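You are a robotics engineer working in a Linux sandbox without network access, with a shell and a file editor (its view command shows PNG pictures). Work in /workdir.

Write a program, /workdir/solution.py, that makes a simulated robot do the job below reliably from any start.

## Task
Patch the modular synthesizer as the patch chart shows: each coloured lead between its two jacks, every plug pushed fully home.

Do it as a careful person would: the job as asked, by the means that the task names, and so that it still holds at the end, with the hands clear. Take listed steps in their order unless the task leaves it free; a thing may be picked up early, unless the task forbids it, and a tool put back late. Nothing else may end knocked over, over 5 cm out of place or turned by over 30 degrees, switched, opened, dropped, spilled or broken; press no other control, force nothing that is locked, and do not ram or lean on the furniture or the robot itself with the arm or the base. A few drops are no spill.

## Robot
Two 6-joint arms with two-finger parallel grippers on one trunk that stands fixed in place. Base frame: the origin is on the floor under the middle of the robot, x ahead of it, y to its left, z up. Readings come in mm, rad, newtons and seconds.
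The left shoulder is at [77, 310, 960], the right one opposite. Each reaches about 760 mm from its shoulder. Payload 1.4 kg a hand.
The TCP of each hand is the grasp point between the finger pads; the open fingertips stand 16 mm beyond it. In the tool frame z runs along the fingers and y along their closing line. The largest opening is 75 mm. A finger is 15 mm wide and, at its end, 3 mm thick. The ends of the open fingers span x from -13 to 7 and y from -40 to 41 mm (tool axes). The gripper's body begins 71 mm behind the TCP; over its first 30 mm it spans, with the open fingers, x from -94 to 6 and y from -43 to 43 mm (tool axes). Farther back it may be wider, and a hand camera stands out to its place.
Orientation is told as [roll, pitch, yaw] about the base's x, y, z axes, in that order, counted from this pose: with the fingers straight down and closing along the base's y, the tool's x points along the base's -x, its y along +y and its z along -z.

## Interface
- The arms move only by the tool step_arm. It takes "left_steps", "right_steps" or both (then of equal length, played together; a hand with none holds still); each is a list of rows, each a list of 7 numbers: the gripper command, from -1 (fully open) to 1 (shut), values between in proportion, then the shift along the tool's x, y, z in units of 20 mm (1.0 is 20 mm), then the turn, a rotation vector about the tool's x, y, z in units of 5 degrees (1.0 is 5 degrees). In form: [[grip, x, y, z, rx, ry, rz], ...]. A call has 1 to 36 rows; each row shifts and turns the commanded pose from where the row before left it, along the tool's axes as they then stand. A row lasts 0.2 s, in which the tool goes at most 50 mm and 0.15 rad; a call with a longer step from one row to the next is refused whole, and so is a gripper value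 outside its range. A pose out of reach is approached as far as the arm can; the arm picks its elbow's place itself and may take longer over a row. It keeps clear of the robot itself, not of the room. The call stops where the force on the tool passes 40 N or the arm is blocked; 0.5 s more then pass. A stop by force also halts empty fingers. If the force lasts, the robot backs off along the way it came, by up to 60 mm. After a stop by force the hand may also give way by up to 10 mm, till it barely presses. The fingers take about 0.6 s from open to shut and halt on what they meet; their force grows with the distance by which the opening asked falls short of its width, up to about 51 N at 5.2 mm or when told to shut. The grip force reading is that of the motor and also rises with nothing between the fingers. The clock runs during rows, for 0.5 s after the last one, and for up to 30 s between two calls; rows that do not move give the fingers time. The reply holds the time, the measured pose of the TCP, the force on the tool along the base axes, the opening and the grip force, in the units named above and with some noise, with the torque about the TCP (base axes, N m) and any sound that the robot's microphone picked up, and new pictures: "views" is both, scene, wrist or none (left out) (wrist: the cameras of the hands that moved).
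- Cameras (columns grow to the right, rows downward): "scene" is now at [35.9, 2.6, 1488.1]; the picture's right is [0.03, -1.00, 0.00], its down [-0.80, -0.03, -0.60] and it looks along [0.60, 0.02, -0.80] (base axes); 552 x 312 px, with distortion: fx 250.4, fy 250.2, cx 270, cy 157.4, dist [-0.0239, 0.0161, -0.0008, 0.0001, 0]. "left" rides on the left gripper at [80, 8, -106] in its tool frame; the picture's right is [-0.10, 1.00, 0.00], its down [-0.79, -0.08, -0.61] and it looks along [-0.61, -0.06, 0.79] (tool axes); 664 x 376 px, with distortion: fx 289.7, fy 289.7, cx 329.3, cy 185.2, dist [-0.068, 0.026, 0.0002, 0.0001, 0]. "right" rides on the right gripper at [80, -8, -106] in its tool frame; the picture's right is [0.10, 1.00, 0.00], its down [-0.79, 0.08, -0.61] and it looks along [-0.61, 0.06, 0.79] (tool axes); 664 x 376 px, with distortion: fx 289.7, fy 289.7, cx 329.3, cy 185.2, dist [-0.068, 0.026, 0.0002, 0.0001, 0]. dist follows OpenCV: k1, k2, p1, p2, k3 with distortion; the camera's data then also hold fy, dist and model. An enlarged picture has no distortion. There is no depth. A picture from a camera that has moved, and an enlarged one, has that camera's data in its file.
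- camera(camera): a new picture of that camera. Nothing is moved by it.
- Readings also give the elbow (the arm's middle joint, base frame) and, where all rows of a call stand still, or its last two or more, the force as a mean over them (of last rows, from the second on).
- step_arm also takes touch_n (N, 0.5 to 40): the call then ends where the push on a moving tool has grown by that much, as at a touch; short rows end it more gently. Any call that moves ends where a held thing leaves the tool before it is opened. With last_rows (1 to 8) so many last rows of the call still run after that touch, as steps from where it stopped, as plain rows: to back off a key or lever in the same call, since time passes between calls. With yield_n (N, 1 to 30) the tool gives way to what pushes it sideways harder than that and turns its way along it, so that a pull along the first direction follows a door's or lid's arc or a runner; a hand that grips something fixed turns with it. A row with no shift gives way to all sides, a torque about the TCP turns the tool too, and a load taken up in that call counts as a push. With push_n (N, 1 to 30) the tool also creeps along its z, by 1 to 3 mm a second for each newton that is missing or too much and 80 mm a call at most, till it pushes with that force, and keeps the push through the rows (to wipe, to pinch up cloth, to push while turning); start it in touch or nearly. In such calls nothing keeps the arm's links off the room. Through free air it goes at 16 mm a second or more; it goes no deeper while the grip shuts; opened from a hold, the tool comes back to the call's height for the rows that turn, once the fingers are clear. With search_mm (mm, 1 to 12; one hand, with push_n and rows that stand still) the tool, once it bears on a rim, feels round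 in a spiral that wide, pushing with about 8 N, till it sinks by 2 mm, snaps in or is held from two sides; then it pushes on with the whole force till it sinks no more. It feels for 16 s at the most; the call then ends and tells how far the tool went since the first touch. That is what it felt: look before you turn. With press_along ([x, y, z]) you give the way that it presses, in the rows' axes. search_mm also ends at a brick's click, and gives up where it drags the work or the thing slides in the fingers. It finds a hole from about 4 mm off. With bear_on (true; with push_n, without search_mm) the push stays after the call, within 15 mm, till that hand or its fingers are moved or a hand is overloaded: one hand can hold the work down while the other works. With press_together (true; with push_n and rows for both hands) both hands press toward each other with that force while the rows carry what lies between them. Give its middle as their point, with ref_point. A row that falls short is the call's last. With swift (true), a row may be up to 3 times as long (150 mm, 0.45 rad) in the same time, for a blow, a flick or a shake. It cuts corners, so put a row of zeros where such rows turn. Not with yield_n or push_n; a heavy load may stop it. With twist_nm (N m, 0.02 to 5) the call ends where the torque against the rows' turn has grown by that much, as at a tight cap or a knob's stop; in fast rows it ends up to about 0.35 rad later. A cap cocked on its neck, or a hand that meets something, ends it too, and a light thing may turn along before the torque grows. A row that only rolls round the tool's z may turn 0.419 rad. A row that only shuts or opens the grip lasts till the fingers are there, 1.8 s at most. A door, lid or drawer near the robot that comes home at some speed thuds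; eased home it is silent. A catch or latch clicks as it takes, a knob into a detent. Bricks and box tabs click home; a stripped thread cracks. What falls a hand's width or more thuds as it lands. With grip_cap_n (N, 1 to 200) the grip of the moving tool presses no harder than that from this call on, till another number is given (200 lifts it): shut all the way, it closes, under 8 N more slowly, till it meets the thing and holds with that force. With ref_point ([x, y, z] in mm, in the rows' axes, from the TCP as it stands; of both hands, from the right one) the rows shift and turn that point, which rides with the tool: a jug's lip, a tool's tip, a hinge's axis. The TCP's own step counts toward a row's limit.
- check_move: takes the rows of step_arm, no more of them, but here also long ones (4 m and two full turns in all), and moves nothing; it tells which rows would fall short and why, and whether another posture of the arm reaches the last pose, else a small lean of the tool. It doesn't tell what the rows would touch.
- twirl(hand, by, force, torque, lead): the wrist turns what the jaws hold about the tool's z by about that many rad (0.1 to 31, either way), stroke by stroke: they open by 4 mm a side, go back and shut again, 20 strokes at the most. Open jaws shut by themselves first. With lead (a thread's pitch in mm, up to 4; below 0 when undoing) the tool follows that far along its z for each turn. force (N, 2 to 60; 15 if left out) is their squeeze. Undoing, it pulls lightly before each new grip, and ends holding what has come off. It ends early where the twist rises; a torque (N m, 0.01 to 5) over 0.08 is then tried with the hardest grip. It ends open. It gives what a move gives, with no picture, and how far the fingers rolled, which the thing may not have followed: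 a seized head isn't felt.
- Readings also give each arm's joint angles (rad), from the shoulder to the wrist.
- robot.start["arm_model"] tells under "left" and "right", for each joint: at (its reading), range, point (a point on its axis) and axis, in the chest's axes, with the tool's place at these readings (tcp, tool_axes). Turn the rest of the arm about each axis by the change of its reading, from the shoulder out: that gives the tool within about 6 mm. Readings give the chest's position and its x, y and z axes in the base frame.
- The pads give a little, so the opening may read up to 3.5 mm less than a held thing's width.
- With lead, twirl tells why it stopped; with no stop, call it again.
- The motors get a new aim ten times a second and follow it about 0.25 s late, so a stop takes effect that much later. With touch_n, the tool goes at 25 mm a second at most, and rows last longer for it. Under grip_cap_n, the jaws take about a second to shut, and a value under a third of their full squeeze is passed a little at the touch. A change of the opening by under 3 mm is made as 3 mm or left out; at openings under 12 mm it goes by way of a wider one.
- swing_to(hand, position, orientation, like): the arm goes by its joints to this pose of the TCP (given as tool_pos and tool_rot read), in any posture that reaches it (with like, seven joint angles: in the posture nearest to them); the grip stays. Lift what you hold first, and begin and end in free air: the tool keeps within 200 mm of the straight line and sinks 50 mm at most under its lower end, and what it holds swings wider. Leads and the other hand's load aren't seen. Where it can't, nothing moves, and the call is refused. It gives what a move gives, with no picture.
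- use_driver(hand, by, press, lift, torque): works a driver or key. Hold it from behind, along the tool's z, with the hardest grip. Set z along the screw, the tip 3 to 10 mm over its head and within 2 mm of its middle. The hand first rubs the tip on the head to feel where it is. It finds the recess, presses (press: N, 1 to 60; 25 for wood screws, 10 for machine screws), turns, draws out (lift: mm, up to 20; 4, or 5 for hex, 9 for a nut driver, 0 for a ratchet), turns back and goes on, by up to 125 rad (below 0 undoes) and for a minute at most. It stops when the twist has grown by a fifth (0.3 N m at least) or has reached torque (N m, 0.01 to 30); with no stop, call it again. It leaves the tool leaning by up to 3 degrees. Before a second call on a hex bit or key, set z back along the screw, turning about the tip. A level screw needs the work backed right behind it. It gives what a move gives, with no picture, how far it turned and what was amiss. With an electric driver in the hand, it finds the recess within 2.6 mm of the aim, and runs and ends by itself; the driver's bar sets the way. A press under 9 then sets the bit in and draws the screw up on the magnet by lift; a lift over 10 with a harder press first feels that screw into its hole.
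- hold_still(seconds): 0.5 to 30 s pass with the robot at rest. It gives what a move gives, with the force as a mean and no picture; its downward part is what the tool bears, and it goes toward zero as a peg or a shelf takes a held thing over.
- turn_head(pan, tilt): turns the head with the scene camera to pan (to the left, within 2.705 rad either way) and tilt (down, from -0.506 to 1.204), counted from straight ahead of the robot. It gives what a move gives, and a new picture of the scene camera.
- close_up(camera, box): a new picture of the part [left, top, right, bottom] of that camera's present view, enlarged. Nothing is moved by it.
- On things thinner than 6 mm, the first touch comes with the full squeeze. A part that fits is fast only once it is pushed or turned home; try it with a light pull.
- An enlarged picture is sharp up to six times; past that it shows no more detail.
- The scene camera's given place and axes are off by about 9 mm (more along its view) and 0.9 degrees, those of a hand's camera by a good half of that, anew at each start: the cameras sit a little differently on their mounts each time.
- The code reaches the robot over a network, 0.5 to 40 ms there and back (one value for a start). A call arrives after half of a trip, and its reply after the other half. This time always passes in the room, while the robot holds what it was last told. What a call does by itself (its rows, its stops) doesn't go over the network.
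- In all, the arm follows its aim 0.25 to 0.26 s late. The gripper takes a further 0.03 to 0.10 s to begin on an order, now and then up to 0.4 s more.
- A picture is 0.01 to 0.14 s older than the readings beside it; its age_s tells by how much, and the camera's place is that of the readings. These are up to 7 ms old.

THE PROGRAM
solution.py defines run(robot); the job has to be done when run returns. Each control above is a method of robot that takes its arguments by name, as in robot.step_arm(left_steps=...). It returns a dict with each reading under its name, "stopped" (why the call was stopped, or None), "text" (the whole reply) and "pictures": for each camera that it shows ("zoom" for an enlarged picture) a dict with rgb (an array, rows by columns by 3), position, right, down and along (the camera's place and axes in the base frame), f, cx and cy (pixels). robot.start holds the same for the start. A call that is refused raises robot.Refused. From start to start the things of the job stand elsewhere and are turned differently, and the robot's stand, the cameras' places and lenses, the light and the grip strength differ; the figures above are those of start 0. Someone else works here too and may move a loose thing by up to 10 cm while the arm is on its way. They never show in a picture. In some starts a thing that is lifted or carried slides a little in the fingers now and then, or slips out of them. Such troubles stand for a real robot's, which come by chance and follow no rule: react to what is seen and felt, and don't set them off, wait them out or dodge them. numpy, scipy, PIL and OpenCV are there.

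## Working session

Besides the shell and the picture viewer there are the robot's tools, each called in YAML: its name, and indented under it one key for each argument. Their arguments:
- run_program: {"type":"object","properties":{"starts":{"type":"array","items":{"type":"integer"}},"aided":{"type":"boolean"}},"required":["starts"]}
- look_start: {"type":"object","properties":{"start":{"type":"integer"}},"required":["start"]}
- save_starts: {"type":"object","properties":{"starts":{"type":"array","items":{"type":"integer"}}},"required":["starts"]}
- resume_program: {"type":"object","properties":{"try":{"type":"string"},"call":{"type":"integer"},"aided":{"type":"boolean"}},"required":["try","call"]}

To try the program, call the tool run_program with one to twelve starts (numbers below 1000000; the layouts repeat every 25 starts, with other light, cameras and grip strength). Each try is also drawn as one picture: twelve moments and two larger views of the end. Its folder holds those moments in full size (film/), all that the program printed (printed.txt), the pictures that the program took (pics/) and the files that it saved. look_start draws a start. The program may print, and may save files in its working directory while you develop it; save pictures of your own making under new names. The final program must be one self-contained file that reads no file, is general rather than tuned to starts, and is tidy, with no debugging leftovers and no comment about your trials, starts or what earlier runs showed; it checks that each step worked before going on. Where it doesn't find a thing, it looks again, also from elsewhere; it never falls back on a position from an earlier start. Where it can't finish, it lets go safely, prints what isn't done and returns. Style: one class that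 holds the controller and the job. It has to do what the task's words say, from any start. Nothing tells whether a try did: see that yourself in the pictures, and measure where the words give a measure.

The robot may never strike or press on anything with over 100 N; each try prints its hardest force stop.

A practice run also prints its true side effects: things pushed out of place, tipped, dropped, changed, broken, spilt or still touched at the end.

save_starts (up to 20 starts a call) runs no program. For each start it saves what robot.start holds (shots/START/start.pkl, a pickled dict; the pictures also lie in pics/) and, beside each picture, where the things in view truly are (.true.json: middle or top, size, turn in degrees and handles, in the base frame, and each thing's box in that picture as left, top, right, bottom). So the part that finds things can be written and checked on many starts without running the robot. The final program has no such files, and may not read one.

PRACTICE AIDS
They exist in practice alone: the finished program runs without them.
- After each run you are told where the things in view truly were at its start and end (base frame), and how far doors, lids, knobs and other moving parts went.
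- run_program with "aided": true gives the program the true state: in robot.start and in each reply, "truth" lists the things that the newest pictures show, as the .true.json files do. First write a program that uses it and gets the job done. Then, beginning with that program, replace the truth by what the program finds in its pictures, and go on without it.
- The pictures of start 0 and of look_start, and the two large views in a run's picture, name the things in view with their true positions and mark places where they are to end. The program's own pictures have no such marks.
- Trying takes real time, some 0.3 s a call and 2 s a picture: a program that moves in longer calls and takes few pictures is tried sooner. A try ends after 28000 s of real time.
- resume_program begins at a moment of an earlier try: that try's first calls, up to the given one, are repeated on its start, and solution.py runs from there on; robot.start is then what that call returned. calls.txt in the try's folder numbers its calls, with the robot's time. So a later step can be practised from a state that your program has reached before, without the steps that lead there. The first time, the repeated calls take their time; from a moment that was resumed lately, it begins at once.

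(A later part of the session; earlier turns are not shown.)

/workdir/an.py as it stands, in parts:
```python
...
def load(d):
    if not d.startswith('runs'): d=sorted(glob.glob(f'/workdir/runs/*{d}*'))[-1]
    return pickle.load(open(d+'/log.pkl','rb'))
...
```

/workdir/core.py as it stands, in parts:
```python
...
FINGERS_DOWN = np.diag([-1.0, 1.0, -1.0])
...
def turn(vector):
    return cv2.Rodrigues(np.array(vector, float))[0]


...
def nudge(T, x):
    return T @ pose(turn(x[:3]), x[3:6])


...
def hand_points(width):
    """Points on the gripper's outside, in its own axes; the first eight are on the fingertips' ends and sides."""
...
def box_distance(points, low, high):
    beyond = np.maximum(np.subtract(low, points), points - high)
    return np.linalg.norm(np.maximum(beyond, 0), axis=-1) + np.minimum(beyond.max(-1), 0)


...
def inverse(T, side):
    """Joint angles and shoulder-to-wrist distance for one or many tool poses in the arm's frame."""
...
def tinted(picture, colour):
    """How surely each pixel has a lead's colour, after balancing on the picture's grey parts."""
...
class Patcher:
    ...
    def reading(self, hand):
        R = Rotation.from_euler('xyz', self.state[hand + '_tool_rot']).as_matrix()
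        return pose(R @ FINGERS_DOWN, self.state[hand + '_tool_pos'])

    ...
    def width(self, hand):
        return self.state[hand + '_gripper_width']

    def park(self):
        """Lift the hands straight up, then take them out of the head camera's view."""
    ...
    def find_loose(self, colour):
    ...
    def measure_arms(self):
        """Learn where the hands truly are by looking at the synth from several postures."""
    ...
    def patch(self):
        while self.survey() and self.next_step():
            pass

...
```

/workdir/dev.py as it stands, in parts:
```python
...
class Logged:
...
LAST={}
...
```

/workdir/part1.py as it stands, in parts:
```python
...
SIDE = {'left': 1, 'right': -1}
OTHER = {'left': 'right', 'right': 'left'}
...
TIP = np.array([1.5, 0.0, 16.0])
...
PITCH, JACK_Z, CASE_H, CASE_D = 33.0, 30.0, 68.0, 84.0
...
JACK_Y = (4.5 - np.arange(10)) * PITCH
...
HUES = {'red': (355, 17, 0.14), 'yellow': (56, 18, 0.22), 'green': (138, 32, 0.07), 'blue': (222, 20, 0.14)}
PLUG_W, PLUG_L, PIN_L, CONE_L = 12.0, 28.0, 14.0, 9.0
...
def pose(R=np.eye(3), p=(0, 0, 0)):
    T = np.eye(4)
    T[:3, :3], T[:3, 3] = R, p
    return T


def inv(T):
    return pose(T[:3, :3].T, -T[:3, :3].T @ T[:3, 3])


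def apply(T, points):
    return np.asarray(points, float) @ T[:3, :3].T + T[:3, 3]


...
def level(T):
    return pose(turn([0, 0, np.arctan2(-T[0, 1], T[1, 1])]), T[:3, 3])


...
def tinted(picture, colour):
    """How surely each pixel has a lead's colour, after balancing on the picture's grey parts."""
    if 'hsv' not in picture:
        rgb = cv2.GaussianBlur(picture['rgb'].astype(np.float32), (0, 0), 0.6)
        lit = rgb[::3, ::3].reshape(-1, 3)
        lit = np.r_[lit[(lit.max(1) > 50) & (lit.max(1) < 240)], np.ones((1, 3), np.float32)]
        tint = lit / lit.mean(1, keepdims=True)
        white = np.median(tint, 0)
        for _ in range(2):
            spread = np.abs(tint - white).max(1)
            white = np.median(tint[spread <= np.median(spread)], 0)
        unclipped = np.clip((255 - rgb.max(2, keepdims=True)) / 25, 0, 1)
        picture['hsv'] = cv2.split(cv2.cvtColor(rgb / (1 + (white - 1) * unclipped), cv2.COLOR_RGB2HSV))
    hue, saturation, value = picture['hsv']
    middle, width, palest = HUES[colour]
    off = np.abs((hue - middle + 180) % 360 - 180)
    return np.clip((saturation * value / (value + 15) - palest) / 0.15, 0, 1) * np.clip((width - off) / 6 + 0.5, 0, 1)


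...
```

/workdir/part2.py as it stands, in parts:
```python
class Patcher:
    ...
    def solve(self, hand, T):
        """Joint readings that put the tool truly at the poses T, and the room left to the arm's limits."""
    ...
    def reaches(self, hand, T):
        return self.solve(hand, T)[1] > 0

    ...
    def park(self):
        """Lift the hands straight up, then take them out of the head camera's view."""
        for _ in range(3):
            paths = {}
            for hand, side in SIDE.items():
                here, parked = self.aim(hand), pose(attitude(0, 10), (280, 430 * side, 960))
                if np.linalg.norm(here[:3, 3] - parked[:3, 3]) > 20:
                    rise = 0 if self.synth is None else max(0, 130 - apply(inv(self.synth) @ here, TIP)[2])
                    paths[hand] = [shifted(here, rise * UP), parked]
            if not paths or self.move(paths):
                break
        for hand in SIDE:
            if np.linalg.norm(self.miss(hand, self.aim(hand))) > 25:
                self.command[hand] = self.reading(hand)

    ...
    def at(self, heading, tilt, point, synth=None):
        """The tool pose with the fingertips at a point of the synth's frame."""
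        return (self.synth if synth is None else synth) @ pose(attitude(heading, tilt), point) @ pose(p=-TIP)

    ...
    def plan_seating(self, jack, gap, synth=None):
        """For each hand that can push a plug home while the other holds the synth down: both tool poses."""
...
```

```bash
cd /workdir && sed -n 421,1000p part2.py
```

```text
        return plans

    # ---- steps of the job

    def measure_arms(self):
        """Learn where the hands truly are by looking at the synth from several postures."""
        middle = self.synth[:3, 3] * [1, 0.5, 1]
        for height in (150, 190, 230):
            hands = [hand for hand in SIDE if self.grip[hand] < 0]
            if hands:
                self.move({hand: [pose(attitude(0, 0), middle + (-150, 110 * SIDE[hand], height))] for hand in hands}, rest=1)
            for hand in hands:
                if self.find_fingertips(hand):
                    self.set_jaws(hand, 0)
        for heading, tilt, x, y, spread, z in ((0, 25, -80, 0, 110, 150), (0, 30, -50, 100, 110, 70),
                                               (0, 45, -60, -100, 110, 80), (35, 28, 40, 0, 130, 150),
                                               (0, 30, -70, 0, 110, 110), (15, 20, -100, 0, 140, 90)):
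            if min(map(len, self.sightings.values())) >= 4:
                break
            self.move({hand: [pose(attitude(-side * heading, tilt), middle + (x, y + side * spread, z))]
                       for hand, side in SIDE.items()}, 30, rest=1)
            for hand in SIDE:
                seen = self.sight_synth(hand)
                if seen is not None:
                    self.calibrate(hand, self.synth @ inv(seen) @ self.camera(hand))
        return min(map(len, self.sightings.values())) >= 2

    def hover(self, hand, T, width):
        self.set_jaws(hand, width)
        return self.move({hand: [shifted(T, 140 * UP), shifted(T, 40 * UP)]}, rest=1)

    def lay_lead(self, colour, hand, pinch, width, plug, turned):
        """Pinch the cable, and lay the lead where its plugs can be taken."""
        side = SIDE[hand]
        if not self.hover(hand, pinch, width):
            return
        if plug is not None:
            seen = self.sight_plug(hand, colour, plug)
            if seen is None:
                return
            pinch = shifted(pinch, apply(seen, [-PLUG_L, 0, 0]) - apply(plug, [-PLUG_L, 0, 0]))
        self.ease({hand: shifted(pinch, 14 * UP)})
        self.ease({hand: shifted(pinch, -5 * UP)})
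        if 0.7 < self.jaws(hand, 0, grip_cap_n=25) < 8:
            x, y, _ = apply(inv(self.synth) @ pinch, TIP)
            heading = -side * 95 if turned else 0
            tilt = min(35, np.degrees(np.arccos(-pinch[2, 2])))
            seated = [jack for jack in self.chart[colour] if jack in self.gaps]
            if seated:
                end = (-100, JACK_Y[seated[0]] + 120 * side)
                lift, path = 50, [(x, y, 60), (*end, 60)]
            else:
                end = (-65, 255 * side)
                lift, path = 120, [(min(x, 160), 250 * side, 280)] * (x > 0) + [
                    (20, 245 * side, 280), (5, 250 * side, 150), (-35, 255 * side, 70)]
            poses = [self.at(heading, tilt, point) for point in path]
            last = self.at(heading, tilt, (*end, 0))
            last = shifted(last, (self.ground(apply(last, TIP)) + 3 - apply(last, HEEL)[2]) * UP)
            if self.move({hand: [shifted(pinch, lift * UP)] + poses[:-2]}, 28):
                self.move({hand: poses[-2:] + [last]}, 18)
        self.jaws(hand, 22)

    def take_plug(self, colour, hand, plug):
        if not self.hover(hand, plug @ inv(self.HOLD), 24):
            return False
        plug = self.sight_plug(hand, colour, plug)
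        if plug is None:
            return False
        grasp = level(plug) @ inv(self.HOLD)
        self.ease({hand: shifted(grasp, 16 * UP)})
        if np.linalg.norm(self.miss(hand, grasp)[:2]) > 3:
            self.ease({hand: shifted(grasp, 12 * UP)})
        self.ease({hand: grasp})
        if self.miss(hand, grasp)[2] < -5:
            return False
        return 9 < self.jaws(hand, 0, grip_cap_n=200) < 13.5

    def guide_pin(self, hand, colour, jack, held, offset):
        """Bring the held plug's pin up to the jack's mouth by sight; gives the synth and the plug as last seen."""
        synth = self.synth
        for gaps in ((11, 7), (3.5, 1, -2.5)):
            synth, held = self.sight_synth(hand, synth), self.sight_held(hand, colour, held)
            if synth is None or held is None:
                return None, None
            for gap in gaps:
                target = level(synth) @ pose(p=(-PIN_L - gap, JACK_Y[jack] + offset[0], JACK_Z + offset[1]))
                target[:3, 3] = apply(synth, (-PIN_L - gap, JACK_Y[jack] + offset[0], JACK_Z + offset[1]))
                for _ in range(3 if 0 < gap < 5 else 1):
                    self.ease({hand: target @ inv(held)})
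                    pin = apply(inv(target) @ self.true_pose(hand) @ held, [PIN_L, 0, 0])
                    if np.hypot(pin[1], pin[2]) < 0.5 + 0.25 * gap:
                        break
        return synth, held

    def start_plug(self, colour, hand, jack):
        """Carry the held plug to its jack and press it in lightly; gives the gap left, or None."""
        x, y, _ = apply(inv(self.synth) @ self.true_pose(hand), TIP)
        front = (-PIN_L - 17 - 16, JACK_Y[jack])
        corner = [self.at(0, 30, (front[0], np.clip(y, -205, 205), 55))] if x > -40 and abs(y) > 177 else []
        here = self.aim(hand)
        path = [shifted(here, (self.synth[2, 3] + 55 - apply(here, TIP)[2]) * UP), *corner,
                self.at(0, 30, (*front, 58)), self.at(0, 30, (*front, JACK_Z - 2))]
        if not self.move({hand: path}, 24, rest=1):
            return None
        held = self.HOLD
        for offset in self.AIM_OFFSETS:
            synth, held = self.guide_pin(hand, colour, jack, held, offset)
            if synth is None:
                return None
            way = level(synth)[:3, 0]
            back = self.command_for(hand, shifted(self.aim(hand), -8 * way))
            presses = [self.loaded(hand, force * way) for force in (2, 4, 6.5, 9, 9, 9, 4)]
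            self.play({hand: presses + [back]}, rest=1)
            depth = apply(inv(synth) @ self.true_pose(hand) @ held, [PIN_L, 0, 0])[0]
            if depth > 0.5:
                self.move({hand: [self.true_pose(hand)]})
                return max(PIN_L - depth, 0)
            self.move({hand: [shifted(self.aim(hand), -8 * way)]}, rest=1)
        return None

    def put_down(self, hand):
        """Let go of a plug that isn't in a jack, close over the ground."""
        here = self.aim(hand)
        x = apply(inv(self.synth) @ here, TIP)[0]
        if self.width(hand) > 2 and apply(here, TIP)[2] > self.synth[2, 3] + 12:
            here = shifted(here, min(0, -55 - x) * self.synth[:3, 0])
            self.move({hand: [here, shifted(here, (self.ground(here[:3, 3]) + 7 - apply(here, TIP)[2]) * UP)]}, 15)
        self.jaws(hand, 24)

    def plug_in(self, colour, hand, plug, jack):
        gap = self.start_plug(colour, hand, jack) if self.take_plug(colour, hand, plug) else None
        if gap is None:
            return self.put_down(hand)
        self.jaws(hand, 24)
        if hand in self.plan_seating(jack, gap):
            self.move({hand: [shifted(self.aim(hand), 45 * UP)]})
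            self.seat(hand, jack, gap)

    def seat(self, hand, jack, gap):
        """Push a started plug home in ever firmer strokes while the other hand holds the synth down."""
        other = OTHER[hand]
        push, hold = self.plan_seating(jack, gap)[hand]
        self.set_jaws(hand, 24)
        self.set_jaws(other, 0)
        high = self.aim(hand)[2, 3] > push[2, 3] + 110
        if not self.move({hand: [shifted(push, 110 * UP)] * high + [shifted(push, 40 * UP)],
                          other: [shifted(hold, 70 * UP), shifted(hold, 25 * UP)]}, rest=1):
            return
        synth = self.sight_synth(hand)
        plans = {} if synth is None else self.plan_seating(jack, gap, synth)
        if hand not in plans or np.linalg.norm(synth[:3, 3] - self.synth[:3, 3]) > 15:
            return
        push = plans[hand][0]
        self.ease({hand: shifted(push, 14 * UP), other: shifted(hold, 8 * UP)})
        self.ease({hand: push, other: shifted(hold, -3 * UP)})
        if 9 < self.jaws(hand, 0, grip_cap_n=200) < 13.5:
            way, start = self.synth[:3, 0], self.true_pose(hand)
            for force in np.arange(self.seating_force, 38, 4):
                rising = np.linspace(0, 1, 2 + int(force / 5))[1:].tolist()
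                falling = rising[-2::-1] + [0]
                weight = -min(0.8 * force, 24) * (UP + 0.5 * way)
                done = self.play({hand: [self.loaded(hand, part * force * way) for part in [0] + rising + [1] * 3 + falling],
                                  other: [self.loaded(other, part * weight) for part in rising + [1] * 5 + falling]})
                if 'snap' in self.state['text']:
                    self.snapped.add(jack)
                    self.seating_force = force
                if jack in self.snapped or not done or -self.miss(hand, start) @ way > gap + 5:
                    break
        self.jaws(hand, 24)

    def next_step(self):
        """Do the most pressing thing that is left; tells whether there was any."""
        colours = [colour for colour in self.chart if self.tries[colour] < 14]
        for colour in colours:
            for jack in self.chart[colour]:
                if jack in self.gaps and not self.is_home(jack):
                    self.snapped.discard(jack)
                    for hand in sorted(self.plan_seating(jack, self.gaps[jack]), key=lambda hand: -SIDE[hand] * JACK_Y[jack]):
                        self.tries[colour] += 1
                        self.seat(hand, jack, max(self.gaps[jack], 0))
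                        return True
        colours = [colour for colour in colours if self.open_jacks(colour)]
        begun = [colour for colour in colours if len(self.open_jacks(colour)) == 1 or any(
            apply(inv(self.synth), plug[:3, 3])[0] < CASE_D for plug in self.loose[colour])]
        for group in (begun, colours):
            for planner, step in ((self.plan_grasps, self.plug_in), (self.plan_pinches, self.lay_lead)):
                plans = [(plan[0], colour, *plan[1:]) for colour in group for plan in planner(colour)]
                if plans:
                    _, colour, *plan = min(plans, key=lambda plan: plan[0])
                    self.tries[colour] += 1
                    step(colour, *plan)
                    return True
        return False

    def prepare(self):
        self.park()
        if not self.find_synth():
            return 'the synthesizer was not found'
        if not self.find_chart():
            return 'the patch chart could not be read'
        if not self.measure_arms():
            return 'the hand cameras did not find the synthesizer'
        return None

    def patch(self):
        while self.survey() and self.next_step():
            pass

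    def run(self):
        trouble = self.prepare()
        if trouble:
            return print('Not done:', trouble)
        self.patch()
        for colour, jacks in self.chart.items():
            for jack in jacks:
                if not self.is_home(jack):
                    print(f'Not done: the {colour} plug is not home in jack {jack + 1} from the left')
```

```bash
cd /workdir && cat dev.py mk.py an.py sh.py
```

```text
import pickle, time, traceback
SKIP=('robot','state','views','overview')
def dump(p): return pickle.dumps({k:v for k,v in p.__dict__.items() if k not in SKIP and not callable(v)})
class Stop(Exception): pass
class Logged:
    def __init__(s,robot): s._r=robot;s.start=robot.start;s.Refused=robot.Refused;s.log=[];s.p=None;s.tag='';s.truth=None
    def __getattr__(s,name):
        def f(**kw):
            v=dump(s.p)
            r=getattr(s._r,name)(**kw)
            st=r if 'left_tool_pos' in r else s.p.state
            e=dict(n=N0+len(s.log)+1,name=name,kw=kw,tag=s.tag,text=r['text'],stopped=r['stopped'],truth=r.get('truth'),state={k:v for k,v in st.items() if k not in('pictures','truth','arm_model')},vars=v)
            if r.get('pictures'):
                e['pictures']={c:{**{k:v for k,v in p.items() if k not in('rgb',)},'png':cv2.imencode('.png',p['rgb'])[1]} for c,p in r['pictures'].items()}
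            if r.get('truth'): s.truth=r['truth']
            s.log.append(e)
            if name=='step_arm':
                for l in r['text'].split('\n'):
                    if not l.startswith(('left_','right_','chest','head','time','truth')) and l.strip(): print('    >',e['n'],l[:200])
                if r['stopped']: print('    STOPPED',e['n'],r['stopped'])
            return r
        return f
def now(p): return f"[{N0+len(p.robot.log)} t{p.state['time']:.0f}]"
def things(p):
    t=p.robot.truth
    return [] if not t else t['things'] if isinstance(t,dict) else t
TS=[None]
def true_synth(p):
    for sy in things(p):
        if sy['name']=='modular synthesizer':
            R=turn([0,0,np.radians(sy['yaw']+90)]);S=pose(R,np.array(sy['centre'])+R@[-42,0,0]);S[2,3]=753;TS[0]=S
    return TS[0]
def true_near(p,c):
    S=true_synth(p)
    if S is None: return ''
    pl=[(apply(inv(S),a['centre']),a) for a in things(p) if a['name']=='patch plug']
    if not pl: return ''
    m,a=min(pl,key=lambda x:np.linalg.norm(x[0]-c))
    return f" TRUE {m.round(1)} hd{a['yaw']%180-90:.0f} tilt{a['tilt']} err {(c-m).round(1)}"
def fmt(p,T,S=None):
    D=inv(p.synth if S is None else S)@T;c=apply(D,[-11.5,0,0])
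    return f"{c.round(1)} hd{heading_of(D):.0f} pitch{-np.degrees(np.arcsin(D[2,0])):.1f}"+true_near(p,c)
def tip(p,h):
    T=inv(p.synth)@p.true_pose(h);C=inv(p.synth)@p.aim(h)
    return f"{h[0]} tip{apply(T,TIP).round(1)} lag{(T[:3,3]-C[:3,3]).round(1)} w{p.width(h)}"
def hook(name,before=None,after=None):
    f=getattr(Patcher,name)
    def g(p,*a,**k):
        old=p.robot.tag;p.robot.tag=name
        if before: before(p,*a,**k)
        t=time.process_time();r=f(p,*a,**k);p.robot.tag=old
        if after: after(p,r,*a,**k)
        return r
    setattr(Patcher,name,g)
LAST={}
def a_survey(p,r):
    S=true_synth(p)
    print(now(p),'SURVEY',r,'synth',(inv(p.board)@p.synth)[:2,3],round(heading_of(inv(p.board)@p.synth),1),'true',None if S is None else (S[:2,3],round(heading_of(S),1)))
    for j,g in p.gaps.items(): print('    jack',j,'gap',round(g,1),j in p.snapped,true_near(p,np.array([-g-11.5,JACK_Y[j],30])))
    for c,l in p.loose.items():
        for T in l:
            if c not in LAST or min(np.linalg.norm(T-U) for U in LAST[c]+[T*9])>4: print('    ',c,fmt(p,T))
        LAST[c]=l
def b_step(p):
    if STOP(p): raise Stop()
def a_held(p,r,h,c,H):
    if r is None: print(now(p),'  held None',p.width(h));return
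    D=pose(attitude(0,30))@pose(p=-TIP)@r
    print(now(p),'  held foot',D[:3,3].round(1),'rot',np.degrees(turn_of(D[:3,:3])).round(1),'| in synth',fmt(p,p.true_pose(h)@r,LAST.get('S')));LAST['H']=r
def a_synth(p,r,h,g=None):
    if r is not None: LAST['S']=r;D=inv(p.synth)@r
    print(now(p),'  synth by',h,None if r is None else (D[:3,3].round(1),np.degrees(turn_of(D[:3,:3])).round(1)))
def a_ease(p,r,targets,*a,**k):
    print(now(p),'   ease',' | '.join(tip(p,h)+f" miss{p.miss(h,T).round(1)}" for h,T in targets.items()))
def a_play(p,r,c,*a,**k):
    if p.robot.tag=='play' and LAST.get('in') in('seat','start_plug') and len(c[list(c)[0]])>6:
        h=list(c)[0];print(now(p),'   play',len(c[h]),r,' | '.join(tip(p,h) for h in c),'pin',apply(inv(LAST['S'])@p.true_pose(h)@LAST['H'],[14,0,0]).round(1) if LAST['in']=='start_plug' and 'H' in LAST else '')
def enter(n):
    def b(p,*a):
        LAST['in']=n;print(now(p),n.upper(),*[x if not isinstance(x,np.ndarray) else apply(inv(p.synth)@x,TIP).round(0).tolist()+np.degrees([np.arctan2(-x[0,1],x[1,1]),np.arccos(-x[2,2])]).round(0).tolist() for x in a])
    return b
for n in ('lay_lead','take_plug','start_plug','seat','put_down'): hook(n,enter(n),lambda p,r,*a:print(now(p),' ->',r))
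hook('survey',None,a_survey);hook('next_step',b_step)
hook('sight_plug',None,lambda p,r,h,c,g:print(now(p),'  plug',None if r is None else fmt(p,r)+f' guess off {(r-g)[:3,3].round(1)}'))
hook('sight_held',None,a_held);hook('sight_synth',None,a_synth);hook('ease',None,a_ease);hook('play',None,a_play)
hook('jaws',None,lambda p,r,h,w,**k:print(now(p),'   jaws',w,tip(p,h)))
hook('find_fingertips',None,lambda p,r,h:print(now(p),'fingertips',h,r))
hook('measure_arms',None,lambda p,r:print(now(p),'ARMS',r,p.chart,p.synth[:3,3],[np.degrees(p.errors[h][:6]) for h in SIDE]))
def STOP(p): return False
def job(p):
    if RESUME is None: p.run()
    else: p.patch()
def run(robot):
    np.set_printoptions(suppress=True,linewidth=200,precision=2)
    r=Logged(robot)
    if RESUME is None: p=r.p=Patcher(r)
    else:
        p=Patcher.__new__(Patcher);p.__dict__.update(pickle.loads(RESUME));p.robot=r;p.state=robot.start
        r.p=p;p.views={c:r.camera(camera=c)['pictures'][c] for c in ('scene','left','right')}
    try: job(p)
    except Stop: print('stopped early')
    except Exception: traceback.print_exc(file=__import__('sys').stdout)
    finally:
        pickle.dump(dict(start=robot.start,log=r.log,vars=dump(p)),open('log.pkl','wb'))
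import sys,pickle,glob
# python3 mk.py exp.py [run call]   (exp.py may be -)
core=open('part1.py').read()+open('part2.py').read();open('core.py','w').write(core)
src=core+open('dev.py').read()+(open(sys.argv[1]).read() if sys.argv[1]!='-' else '')
if len(sys.argv)>2:
    d=sorted(glob.glob(f'runs/*{sys.argv[2]}*'))[-1];L=pickle.load(open(d+'/log.pkl','rb'));n=int(sys.argv[3])
    nxt=[e for e in L['log'] if e['n']==n+1]
    src+='\nRESUME=%r\nN0=%d\n'%((nxt[0] if nxt else L)['vars'],n)
else: src+='\nRESUME=None\nN0=0\n'
open('solution.py','w').write(src)
import pickle,glob,sys,time
exec(open('/workdir/core.py').read())
from mont import mont
np.set_printoptions(suppress=True,linewidth=200,precision=2)
def load(d):
    if not d.startswith('runs'): d=sorted(glob.glob(f'/workdir/runs/*{d}*'))[-1]
    return pickle.load(open(d+'/log.pkl','rb'))
def pic(e):
    p=dict(list(e['pictures'].values())[0]);p['rgb']=cv2.imdecode(p['png'],1);return p
def ctl(L,e):
    p=Patcher.__new__(Patcher);p.__dict__.update(pickle.loads(e['vars']));p.state=e['state'];p.views=dict(L['start'].get('pictures',{}));return p
def bgr(p,label=None):
    im=p['rgb'][...,::-1].copy()
    if label: cv2.putText(im,str(label),(4,14),0,.5,(0,255,255),1)
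    return im
def dots(im,uv,col=(0,255,0),r=1):
    for u in np.reshape(uv,(-1,2)):
        if np.abs(u).max()<1e4: cv2.circle(im,(int(round(u[0])),int(round(u[1]))),r,col,-1)
    return im
def sheet(L,ns=None,cols=3,scale=1,flip=True):
    ims=[]
    for e in L['log']:
        if 'pictures' in e and (ns is None or e['n'] in ns):
            p=pic(e)
            if flip and e['kw'].get('camera') in('left','right'): p['rgb']=p['rgb'][::-1,::-1]
            ims.append(bgr(p,f"{e['n']} {e['tag']}"))
    mont(ims,'/tmp/m.png',cols,scale)
exec(open('an.py').read())
# python3 sh.py run cols scale [ns...]
L=load(sys.argv[1]);ns=[int(a) for a in sys.argv[4:]] or None
sheet(L,ns,int(sys.argv[2]),float(sys.argv[3]))
```

```bash
cd /workdir && cat /tmp/plan.py; echo ------; cat /tmp/h.py; ls runs shots
```

```text
exec(open('/workdir/an.py').read())
for d in sorted(glob.glob('runs/007*')):
    L=load(d);e=[e for e in L['log'] if e['n']==6][0]
    p=ctl(L,e);p.board=p.synth;p.chart={'red': [0, 5], 'yellow': [1, 2], 'green': [4, 7], 'blue': [6, 8]};p.gaps={};p.overview=pic(e)
    t=time.time();p.loose={c:p.find_loose(c) for c in HUES};print(d,p.synth[:3,3],time.time()-t)
    for k in range(4):
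        t=time.time();plans=[(pl[0],c,*pl[1:]) for c in HUES if p.loose[c] for pl in p.plan_pinches(c)]
        if not plans: print('none');break
        cost,c,h,T,w,plug,tu=min(plans,key=lambda a:a[0])
        print('  ',round(cost,1),c,h,apply(inv(p.synth)@T,TIP).round(0),np.degrees([np.arctan2(-T[0,1],T[1,1]),np.arccos(-T[2,2])]).round(),w,tu,'slack',p.solve(h,T)[1].round(2),np.round(p.clearance(T[None],w,p.plugs_besides(None))).ravel(),round(time.time()-t,2),len(p.plan_grasps(c)))
        p.loose[c]=[]
        m=tinted(p.overview,c)>.2;m=cv2.dilate(m.astype(np.uint8),np.ones((3,3)))>0;p.overview['rgb'][m]=128;del p.overview['hsv']
    for j in range(10): print(j,list(p.plan_seating(j,6)),end=' ')
    print()
------
exec(open('/workdir/an.py').read())
from scipy.spatial import cKDTree
d=pickle.load(open('shots/0/start.pkl','rb'))
class Rb: start=d
p=Patcher(Rb)
def dense(w):
    P=[]
    for s in range(0,72,6):
        f=np.interp(s,[0,20,30,45,60,70],[-4,-18,-25,-37,-52,-72])
        for x in np.linspace(f,7,5):
            for y in (1,-1): P+=[(x,y*(w/2+3+.33*s),16-s)]
    P+=[(x,y,z) for x in np.linspace(-94,6,8) for y in np.linspace(-43,43,7) for z in (-62,-80,-101)]
    P+=[(-44+35*np.cos(a),35*np.sin(a),z) for a in np.arange(12)*np.pi/6 for z in range(-210,-100,15)]
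    P+=[(x,0,-120) for x in (10,35,60)]
    P+=[(88+x,y,-117+z) for x,z in ((19,0),(-19,0),(0,19),(0,-19)) for y in (-22,22)]
    return np.array(P,float)
sph=np.array([v for v in np.random.default_rng(0).normal(size=(40,3))]);sph/=np.linalg.norm(sph,axis=1)[:,None]
def body(h,q,w):
    fr,_=link_frames(q,SIDE[h]);o=[p.base[h]@f for f in fr]
    pts=[apply(p.base[h]@forward(q,SIDE[h]),dense(w))]
    for a,b in((2,3),(3,4)):
        for t in np.linspace(0,1,6): pts.append(o[a][:3,3]*(1-t)+o[b][:3,3]*t+42*sph)
    return np.concatenate(pts)
K=np.array([80.,80,80,10,10,10])
def tau(h,q,F):
    fr,ax=link_frames(q,SIDE[h]);at=apply(forward(q,SIDE[h]),TIP)
    return np.array([a@np.cross(at-f[:3,3],F)/1000 for f,a in zip(fr,ax)])
for yj in ():
  Tp=tip_pose(attitude(0,55),np.array([450-19,yj,783.]));qp,ok=p.solve('right',Tp);tp=tau('right',qp,[34,0,0])
  A=cKDTree(body('right',qp,12));Ac=cKDTree(body('right',qp+tp/K,12))
  print('yj',yj,ok,qp,tp,apply(p.base['right']@forward(qp+tp/K,-1),TIP)-[450,yj,753])
  for off in (40,60,90):
    out=[]
    for hd in range(-110,1,10):
      for t in range(10,56,5):
        T=tip_pose(attitude(hd,t),np.array([474,yj+off,823.]));q,ok=p.solve('left',T)
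        if not ok: continue
        th=tau('left',q,[-12,0,-24])
        out.append((A.query(body('left',q,0))[0].min(),Ac.query(body('left',q+th/K,0))[0].min(),np.abs(th[3:]).max(),hd,t,th))
    out=[o for o in out if o[2]<4.6]
    out.sort(key=lambda o:-min(o[:2]))
    for o in out[:3]: print('  off',off,np.round(o[:5],1),o[5])
for yj,X in ((-235,470),(-235,450),(-100,450),(100,450)):
  Tp=pose(attitude(0,55),np.array([X-19,yj,783.]))@pose(p=-TIP);qp,ok=p.solve('right',Tp);tp=tau('right',qp,[34,0,0])
  A=cKDTree(body('right',qp,12));Ac=cKDTree(body('right',qp+tp/K,12))
  print(yj,X)
  for off,hd,t in ((60,85,38),(60,82,42),(60,80,45),(75,80,45),(75,70,45),(90,80,45),(90,70,45),(110,70,45),(130,70,45)):
        T=pose(attitude(-hd,t),np.array([X+24,yj+off,823.]))@pose(p=-TIP);q,ok=p.solve('left',T)
        th=tau('left',q,[-12,0,-24])
        print('  ',off,hd,t,'slack',ok.round(2),'clear',A.query(body('left',q,0))[0].min().round(),Ac.query(body('left',q+th/K,0))[0].min().round(),th,q)
runs:
003_start0
004_start0
005_start0
006_start0
006_start3
006_start8
007_start1
007_start10
007_start15
007_start21
007_start23
007_start6
008_start0
009_start0
010_start0
011_start0
012_start0
013_start0
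014_start0
015_start0

shots:
0
1
10
11
12
13
14
15
16
17
18
19
2
20
21
22
23
24
3
4
5
6
7
8
9
```

```bash
cd /workdir && python3 - <<'E'
s=open('part2.py').read()
old=s[s.index("        for hand, side in SIDE.items():\n            y = np.clip(JACK_Y[jack] - 60"):s.index("    # ---- steps of the job")]
new='''        for hand, side in SIDE.items():
            push = self.at(0, 55, (-gap - 13, JACK_Y[jack], JACK_Z - 1), synth)
            holds = [self.at(80 * side, 45, (24, y, CASE_H + 2), synth)
                     for y in JACK_Y[jack] - side * np.array([60, 75, 90, 110, 130]) if abs(y) < 168]
            holds = [hold for hold in holds if self.solve(OTHER[hand], hold)[1] > 0.1]
            if holds and self.reaches(hand, push):
                plans[hand] = push, holds[0]
        return plans

'''
s=s.replace(old,new)
s=s.replace('''                target = level(synth) @ pose(p=(-PIN_L - gap, JACK_Y[jack] + offset[0], JACK_Z + offset[1]))
                target[:3, 3] = apply(synth, (-PIN_L - gap, JACK_Y[jack] + offset[0], JACK_Z + offset[1]))
''','''                target = pose(level(synth)[:3, :3], apply(synth, (-PIN_L - gap, JACK_Y[jack] + right, JACK_Z + up)))
''').replace("        synth = self.synth\n        for gaps in","        synth, (right, up) = self.synth, offset\n        for gaps in")
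s=s.replace("(right, up)","(aside, up)").replace("JACK_Y[jack] + right","JACK_Y[jack] + aside")
open('part2.py','w').write(s)
s=open('part1.py').read()
s=s.replace('''    hue, saturation, value = picture['hsv']
    middle, width, palest = HUES[colour]
    off = np.abs((hue - middle + 180) % 360 - 180)
    return np.clip((saturation * value / (value + 15) - palest) / 0.15, 0, 1) * np.clip((width - off) / 6 + 0.5, 0, 1)
''','''    if colour not in picture:
        hue, saturation, value = picture['hsv']
        middle, width, palest = HUES[colour]
        vivid = np.clip((saturation * value / (value + 15) - palest) / 0.15, 0, 1)
        picture[colour] = vivid * np.clip((width - np.abs((hue - middle + 180) % 360 - 180)) / 6 + 0.5, 0, 1)
    return picture[colour]
''')
open('part1.py','w').write(s)
s=open('/tmp/plan.py').read()
s=s.replace("del p.overview['hsv']","[p.overview.pop(k,0) for k in ['hsv',*HUES]]").replace("print(j,list(p.plan_seating(j,6)),end=' ')","print(j,[(h[0],int(apply(inv(p.synth)@v[1],TIP)[1]-JACK_Y[j])) for h,v in p.plan_seating(j,6).items()],end=' ')")
open('/tmp/plan.py','w').write(s)
E
python3 mk.py - && python3 /tmp/plan.py
```

```text
runs/007_start1 [472.89   8.23 755.24] 0.5950517654418945
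   2.6 green right [ 214. -156.   -2.] [30. 42.] 42 False slack 0.22 [27. 16.] 0.61 0
   2.8 yellow left [212. 157.  -2.] [-36.  45.] 42 False slack 0.22 [31. 16.] 0.45 0
   6.7 blue right [202. -65.  -1.] [54. 48.] 54 False slack 0.06 [13. 14.] 0.31 0
   7.5 red left [202.  66.  -1.] [-54.  48.] 54 False slack 0.04 [10. 15.] 0.17 0
0 [('l', -59)] 1 [('l', -60)] 2 [('l', -60), ('r', 60)] 3 [('l', -60), ('r', 60)] 4 [('l', -60), ('r', 60)] 5 [('l', -59), ('r', 60)] 6 [('l', -60), ('r', 60)] 7 [('l', -60), ('r', 60)] 8 [('r', 60)] 9 [('r', 60)] 
runs/007_start10 [437.58  26.72 765.86] 0.484330415725708
   1.9 yellow left [212. 157.  -2.] [-30.  33.] 42 False slack 0.22 [25. 16.] 0.87 0
   2.1 green right [ 212. -156.   -2.] [30. 36.] 42 False slack 0.26 [27. 16.] 0.61 0
   3.8 red left [202.  66.  -2.] [-60.  42.] 54 False slack 0.16 [25. 12.] 0.44 0
   5.2 blue right [213. -66.  -2.] [54. 45.] 54 False slack 0.12 [17.  7.] 0.23 0
0 [('l', -60)] 1 [('l', -60)] 2 [('l', -60), ('r', 60)] 3 [('l', -60), ('r', 60)] 4 [('l', -60), ('r', 59)] 5 [('l', -60), ('r', 59)] 6 [('l', -60), ('r', 60)] 7 [('l', -60), ('r', 60)] 8 [('r', 60)] 9 [('r', 60)] 
runs/007_start15 [464.9   34.27 742.3 ] 0.5179715156555176
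   2.3 yellow left [212. 157.  -2.] [-30.  39.] 42 False slack 0.22 [26. 16.] 0.64 0
   2.8 green right [ 212. -156.   -2.] [30. 39.] 32 False slack 0.08 [26. 17.] 0.5 0
   5.8 red left [192.  66.  -2.] [-60.  45.] 54 False slack 0.1 [17. 22.] 0.33 0
   7.4 blue right [203. -66.  -1.] [54. 48.] 54 False slack 0.03 [12. 15.] 0.17 0
0 [('l', -60)] 1 [('l', -60)] 2 [('l', -60), ('r', 59)] 3 [('l', -60), ('r', 59)] 4 [('l', -60), ('r', 59)] 5 [('l', -60), ('r', 60)] 6 [('l', -59), ('r', 60)] 7 [('l', -60), ('r', 60)] 8 [('r', 60)] 9 [('r', 60)] 
runs/007_start21 [ 454.69 -107.75  765.09] 0.5595419406890869
   2.2 green right [ 213. -157.   -2.] [30. 36.] 42 False slack 0.19 [25. 17.] 0.72 0
   2.8 yellow left [211. 156.  -2.] [-30.  45.] 32 False slack 0.24 [24. 17.] 0.53 0
   5.2 blue right [222. -66.  -2.] [54. 45.] 54 False slack 0.06 [21.  5.] 0.38 0
   8.6 red right [223.  24.  -1.] [54. 48.] 54 False slack 0.06 [13.  6.] 0.18 0
0 [('l', -59)] 1 [('l', -60)] 2 [('l', -59), ('r', 60)] 3 [('l', -59), ('r', 60)] 4 [('l', -59), ('r', 60)] 5 [('l', -59), ('r', 60)] 6 [('l', -59), ('r', 60)] 7 [('l', -60), ('r', 60)] 8 [('r', 60)] 9 [('r', 74)] 
runs/007_start23 [441.95  -8.98 750.28] 0.38425135612487793
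   2.1 yellow left [213. 156.  -2.] [-30.  36.] 42 False slack 0.27 [28. 16.] 0.74 0
   2.1 green right [ 214. -156.   -2.] [30. 36.] 42 False slack 0.24 [25. 16.] 0.6 0
   5.0 red left [212.  65.  -2.] [-54.  45.] 54 False slack 0.15 [17.  6.] 0.41 0
   5.1 blue right [222. -66.  -2.] [54. 45.] 54 False slack 0.07 [21.  6.] 0.23 0
0 [('l', -60)] 1 [('l', -60)] 2 [('l', -60), ('r', 59)] 3 [('l', -59), ('r', 59)] 4 [('l', -60), ('r', 59)] 5 [('l', -60), ('r', 60)] 6 [('l', -60), ('r', 60)] 7 [('l', -60), ('r', 60)] 8 [('r', 60)] 9 [('r', 59)] 
runs/007_start6 [444.94  91.   753.2 ] 0.6940932273864746
   2.0 yellow left [211. 156.  -2.] [-30.  36.] 42 False slack 0.33 [26. 16.] 0.73 0
   2.6 green right [ 213. -156.   -2.] [30. 39.] 32 False slack 0.12 [26. 16.] 0.62 0
   3.9 red left [201.  66.  -2.] [-60.  42.] 54 False slack 0.18 [24. 12.] 0.41 0
   6.8 blue right [201. -66.  -1.] [54. 48.] 54 False slack 0.05 [13. 14.] 0.21 0
0 [('l', -59)] 1 [('l', -60)] 2 [('l', -59), ('r', 60)] 3 [('l', -60), ('r', 60)] 4 [('l', -59), ('r', 60)] 5 [('l', -60), ('r', 60)] 6 [('l', -60), ('r', 60)] 7 [('l', -60), ('r', 60)] 8 [('r', 60)] 9 [('r', 60)] 
```

```bash
cd /workdir && cat > mock.py <<'E'
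import sys,pickle,glob
src=open('/workdir/core.py').read()+open('/workdir/dev.py').read()+'\nRESUME=None\nN0=0\n'
exec(src)
np.set_printoptions(suppress=True,linewidth=200,precision=2)
L=pickle.load(open(sorted(glob.glob(f'/workdir/runs/*{sys.argv[1]}*'))[-1]+'/log.pkl','rb'))
e=[e for e in L['log'] if e['n']==6][0]
P=dict(list(e['pictures'].values())[0]);P['rgb']=cv2.imdecode(P['png'],1)
V=pickle.loads(e['vars'])
class R:
    class Refused(Exception): pass
    def __init__(s):
        s.start=L['start'];s.st={k:v for k,v in s.start.items() if k!='pictures'};s.w=11.1;s.rows=0
        s.T={h:pose(Rotation.from_euler('xyz',s.st[h+'_tool_rot']).as_matrix()@FINGERS_DOWN,s.st[h+'_tool_pos']) for h in SIDE}
    def step_arm(s,**k):
        n=set()
        for h in SIDE:
            rows=k.get(h+'_steps')
            if rows is None: continue
            assert 1<=len(rows)<=36;n.add(len(rows))
            for r in rows:
                assert np.linalg.norm(r[1:4])*20<=50 and np.linalg.norm(r[4:])*np.radians(5)<=.15,r
                s.T[h]=nudge(s.T[h],np.r_[np.radians(5)*np.array(r[4:]),20*np.array(r[1:4])])
                q,st=inverse(inv(s.p.base[h])@s.T[h],SIDE[h])
                lo,hi=s.p.limits[h]
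                if st>514 or (q<lo-.04).any() or (q>hi+.04).any(): print('!!!!! row out of reach',h,st,q)
                t=apply(inv(s.p.synth)@s.T[h],hand_points(20)) if s.p.synth is not None else None
                if t is not None and len(rows)<14 or t is not None and 'seat' not in LAST.get('in',''):
                    d=box_distance(t,(0,-177,-50),(84,177,68)).min()
                    if d<0: print('!!!!! in synth',h,d)
            s.st=dict(s.st);s.st[h+'_tool_pos']=s.T[h][:3,3].copy();s.st[h+'_tool_rot']=Rotation.from_matrix(s.T[h][:3,:3]@FINGERS_DOWN).as_euler('xyz')
            s.st[h+'_gripper_width']=max((1-rows[-1][0])*37.5,2 if LAST.get('in')=='lay_lead' else 11.1)
        assert len(n)==1
        s.st['time']+=.2*n.pop()+.5
        return dict(s.st,text='snap' if len(rows)>17 and LAST.get('in')=='seat' else '',stopped=None)
r0=R();r=Logged(r0);p=r.p=r0.p=Patcher(r)
p.park();p.synth=p.board=V['synth'];p.head=V['head'];p.chart={'red': [0, 5], 'yellow': [1, 2], 'green': [4, 7], 'blue': [6, 8]};p.overview=P
p.loose={c:p.find_loose(c) for c in HUES}
p.find_fingertips=lambda h:True
p.sight_synth=lambda h,g=None:LAST.__setitem__('S',p.synth) or p.synth
p.sight_plug=lambda h,c,g:g
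p.sight_held=lambda h,c,H:H
p.measure_arms()
lay,pin=p.lay_lead,p.plug_in
def lay_lead(c,h,*a):
    lay(c,h,*a);s=SIDE[h]
    p.loose[c]=[p.synth@pose(turn([0,0,.1]),(-20,250*s,-7)),p.synth@pose(turn([0,0,-.3]),(-60,300*s,-7))]
    m=tinted(p.overview,c)>.2;m=cv2.dilate(m.astype(np.uint8),np.ones((3,3)))>0;p.overview['rgb'][m]=128;[p.overview.pop(k,0) for k in ['hsv',*HUES]]
def plug_in(c,h,plug,j):
    pin(c,h,plug,j);p.gaps[j]=0;p.loose[c]=[x for x in p.loose[c] if x is not plug]
p.lay_lead,p.plug_in=lay_lead,plug_in
p.survey=lambda:p.park() or True
p.patch();print(p.gaps,p.snapped,p.state['time'],len(r.log))
E
python3 mock.py 007_start21 2>&1 | head -90;  python3 mock.py 007_start21 2>&1 | grep -E '!!!|Error|^\{' | sort | uniq -c | head -20
```

```text
[6 t13] ARMS True {'red': [0, 5], 'yellow': [1, 2], 'green': [4, 7], 'blue': [6, 8]} [ 454.69 -107.75  765.09] [array([0., 0., 0., 0., 0., 0.]), array([0., 0., 0., 0., 0., 0.])]
[7 t16] LAY_LEAD green right [213.0, -157.0, -2.0, 30.0, 36.0] 42 [276.0, -158.0, 18.0, -0.0, 180.0] False
[9 t20]    ease r tip[ 213.1 -156.9   12.1] lag[0. 0. 0.] w42.00000000000001 miss[0. 0. 0.]
[10 t21]    ease r tip[ 213.1 -156.9   -6.9] lag[0. 0. 0.] w42.00000000000001 miss[0. 0. 0.]
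[11 t21]    jaws 0 r tip[ 213.1 -156.9   -6.9] lag[0. 0. 0.] w2
Traceback (most recent call last):
  File "/workdir/mock.py", line 52, in <module>
    p.patch();print(p.gaps,p.snapped,p.state['time'],len(r.log))
    ~~~~~~~^^
  File "<string>", line 1102, in patch
  File "<string>", line 1165, in g
  File "<string>", line 1087, in next_step
  File "/workdir/mock.py", line 45, in lay_lead
    lay(c,h,*a);s=SIDE[h]
    ~~~^^^^^^^^
  File "<string>", line 1165, in g
  File "<string>", line 951, in lay_lead
TypeError: can't multiply sequence by non-int of type 'numpy.bool'
      1 TypeError: can't multiply sequence by non-int of type 'numpy.bool'
```

```bash
cd /workdir && sed -i 's/\* (x > 0) + \[/* int(x > 0) + [/; s/\[shifted(push, 110 \* UP)\] \* high/[shifted(push, 110 * UP)] * int(high)/' part2.py && python3 mk.py - && python3 mock.py 007_start21 2>&1 | head -70;  for s in 21 6; do python3 mock.py 007_start$s 2>&1 | grep -E '!!!|Error|^\{' | cut -c1-150| uniq -c | head -20; done
```

```text
[6 t13] ARMS True {'red': [0, 5], 'yellow': [1, 2], 'green': [4, 7], 'blue': [6, 8]} [ 454.69 -107.75  765.09] [array([0., 0., 0., 0., 0., 0.]), array([0., 0., 0., 0., 0., 0.])]
[7 t16] LAY_LEAD green right [213.0, -157.0, -2.0, 30.0, 36.0] 42 [276.0, -158.0, 18.0, -0.0, 180.0] False
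[9 t20]    ease r tip[ 213.1 -156.9   12.1] lag[0. 0. 0.] w42.00000000000001 miss[0. 0. 0.]
[10 t21]    ease r tip[ 213.1 -156.9   -6.9] lag[0. 0. 0.] w42.00000000000001 miss[0. 0. 0.]
[11 t21]    jaws 0 r tip[ 213.1 -156.9   -6.9] lag[0. 0. 0.] w2
!!!!! row out of reach right 514.0000000000001 [ 0.01  1.16  0.43  0.99  1.28 -0.43]
!!!!! row out of reach right 514.0000000000001 [-0.04  1.02  0.43  1.1   1.37 -0.29]
!!!!! row out of reach right 514.0000000000001 [-0.08  0.93  0.43  1.19  1.43 -0.19]
!!!!! row out of reach right 514.0000000000002 [-0.12  0.81  0.43  1.29  1.49 -0.11]
[14 t30]    jaws 22 r tip[ -65.  -255.    -6.8] lag[-0.  0. -0.] w22.0
[14 t30]  -> None
[15 t32] TAKE_PLUG green right [-19.0, -250.0, 9.0, 7.0, 180.0]
[17 t35]    ease r tip[ -36.9 -251.7    7. ] lag[0. 0. 0.] w24.0 miss[-0.  0.  0.]
[18 t36]    ease r tip[ -36.9 -251.7   -9. ] lag[0. 0. 0.] w24.0 miss[ 0. -0. -0.]
[19 t37]    jaws 0 r tip[ -36.9 -251.7   -9. ] lag[0. 0. 0.] w11.1
[19 t37]  -> True
[19 t37] START_PLUG green right 7
[21 t41]    ease r tip[-42.  -82.5  28. ] lag[ 0. -0.  0.] w11.1 miss[-0. -0.  0.]
[22 t42]    ease r tip[-38.  -82.5  28. ] lag[ 0. -0. -0.] w11.1 miss[-0. -0. -0.]
[23 t43]    ease r tip[-34.5 -82.5  28. ] lag[ 0. -0.  0.] w11.1 miss[ 0.  0. -0.]
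[24 t43]    ease r tip[-32.  -82.5  28. ] lag[0. 0. 0.] w11.1 miss[ 0. -0.  0.]
[25 t44]    ease r tip[-28.5 -82.5  28. ] lag[ 0. -0. -0.] w11.1 miss[0. 0. 0.]
!!!!! in synth right -7.668977254362529
!!!!! in synth right -12.681852358501345
!!!!! in synth right -12.062292472997768
!!!!! in synth right -7.668977254362531
[28 t48]    ease r tip[-42.  -82.5  29.7] lag[ 0. -0.  0.] w11.1 miss[0. 0. 0.]
[29 t49]    ease r tip[-38.  -82.5  29.7] lag[0. 0. 0.] w11.1 miss[-0. -0.  0.]
[30 t50]    ease r tip[-34.5 -82.5  29.7] lag[ 0. -0.  0.] w11.1 miss[0. 0. 0.]
[31 t50]    ease r tip[-32.  -82.5  29.7] lag[0. 0. 0.] w11.1 miss[-0. -0. -0.]
[32 t51]    ease r tip[-28.5 -82.5  29.7] lag[0. 0. 0.] w11.1 miss[0. 0. 0.]
!!!!! in synth right -7.598038168296881
!!!!! in synth right -11.031107010339703
!!!!! in synth right -10.41323174238164
!!!!! in synth right -7.598038168296879
[35 t55]    ease r tip[-42.  -82.5  26.3] lag[ 0. -0.  0.] w11.1 miss[-0.  0.  0.]
[36 t56]    ease r tip[-38.  -82.5  26.3] lag[-0. -0. -0.] w11.1 miss[0. 0. 0.]
[37 t57]    ease r tip[-34.5 -82.5  26.3] lag[ 0. -0.  0.] w11.1 miss[-0.  0. -0.]
[38 t57]    ease r tip[-32.  -82.5  26.3] lag[ 0.  0. -0.] w11.1 miss[ 0. -0.  0.]
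[39 t58]    ease r tip[-28.5 -82.5  26.3] lag[0. 0. 0.] w11.1 miss[-0.  0. -0.]
!!!!! in synth right -7.740002617049765
!!!!! in synth right -14.333253589605327
!!!!! in synth right -0.2982935634385768
!!!!! in synth right -0.2982935634385768
!!!!! in synth right -0.2982935634385768
!!!!! in synth right -13.712008848865118
!!!!! in synth right -7.740002617049706
[42 t62]    ease r tip[-42.  -80.9  28.5] lag[ 0.  0. -0.] w11.1 miss[-0.  0.  0.]
[43 t63]    ease r tip[-38.  -80.9  28.5] lag[ 0. -0. -0.] w11.1 miss[-0.  0.  0.]
[44 t63]    ease r tip[-34.5 -80.9  28.5] lag[0. 0. 0.] w11.1 miss[ 0.  0. -0.]
[45 t64]    ease r tip[-32.  -80.9  28.5] lag[ 0.  0. -0.] w11.1 miss[ 0. -0.  0.]
[46 t65]    ease r tip[-28.5 -80.9  28.5] lag[0. 0. 0.] w11.1 miss[ 0.  0. -0.]
!!!!! in synth right -7.6057825332043745
!!!!! in synth right -12.252530153952108
!!!!! in synth right -11.635199490442936
!!!!! in synth right -7.605782533204318
[49 t69]    ease r tip[-42.  -84.1  28.5] lag[ 0.  0. -0.] w11.1 miss[0. 0. 0.]
[50 t70]    ease r tip[-38.  -84.1  28.5] lag[ 0. -0. -0.] w11.1 miss[0. 0. 0.]
[51 t70]    ease r tip[-34.5 -84.1  28.5] lag[-0.  0. -0.] w11.1 miss[ 0.  0. -0.]
[52 t71]    ease r tip[-32.  -84.1  28.5] lag[ 0.  0. -0.] w11.1 miss[0. 0. 0.]
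[53 t72]    ease r tip[-28.5 -84.1  28.5] lag[ 0.  0. -0.] w11.1 miss[-0.  0. -0.]
!!!!! in synth right -7.690092664138671
!!!!! in synth right -12.140427606976914
!!!!! in synth right -11.519644391011084
!!!!! in synth right -7.690092664138671
[56 t76]    ease r tip[-42.  -82.5  31.3] lag[ 0.  0. -0.] w11.1 miss[-0.  0.  0.]
[57 t77]    ease r tip[-38.  -82.5  31.3] lag[ 0. -0.  0.] w11.1 miss[ 0.  0. -0.]
[58 t77]    ease r tip[-34.5 -82.5  31.3] lag[ 0.  0. -0.] w11.1 miss[-0. -0.  0.]
[59 t78]    ease r tip[-32.  -82.5  31.3] lag[ 0.  0. -0.] w11.1 miss[0. 0. 0.]
[60 t79]    ease r tip[-28.5 -82.5  31.3] lag[ 0.  0. -0.] w11.1 miss[-0.  0. -0.]
      1 !!!!! row out of reach right 514.0000000000001 [ 0.01  1.16  0.43  0.99  1.28 -0.43]
      1 !!!!! row out of reach right 514.0000000000001 [-0.04  1.02  0.43  1.1   1.37 -0.29]
      1 !!!!! row out of reach right 514.0000000000001 [-0.08  0.93  0.43  1.19  1.43 -0.19]
      1 !!!!! row out of reach right 514.0000000000002 [-0.12  0.81  0.43  1.29  1.49 -0.11]
      1 !!!!! in synth right -7.668977254362529
      1 !!!!! in synth right -12.681852358501345
      1 !!!!! in synth right -12.062292472997768
      1 !!!!! in synth right -7.668977254362531
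      1 !!!!! in synth right -7.598038168296881
      1 !!!!! in synth right -11.031107010339703
      1 !!!!! in synth right -10.41323174238164
      1 !!!!! in synth right -7.598038168296879
      1 !!!!! in synth right -7.740002617049765
      1 !!!!! in synth right -14.333253589605327
      3 !!!!! in synth right -0.2982935634385768
      1 !!!!! in synth right -13.712008848865118
      1 !!!!! in synth right -7.740002617049706
      1 !!!!! in synth right -7.6057825332043745
      1 !!!!! in synth right -12.252530153952108
      1 !!!!! in synth right -11.635199490442936
      1 TypeError: object of type 'NoneType' has no len()
```

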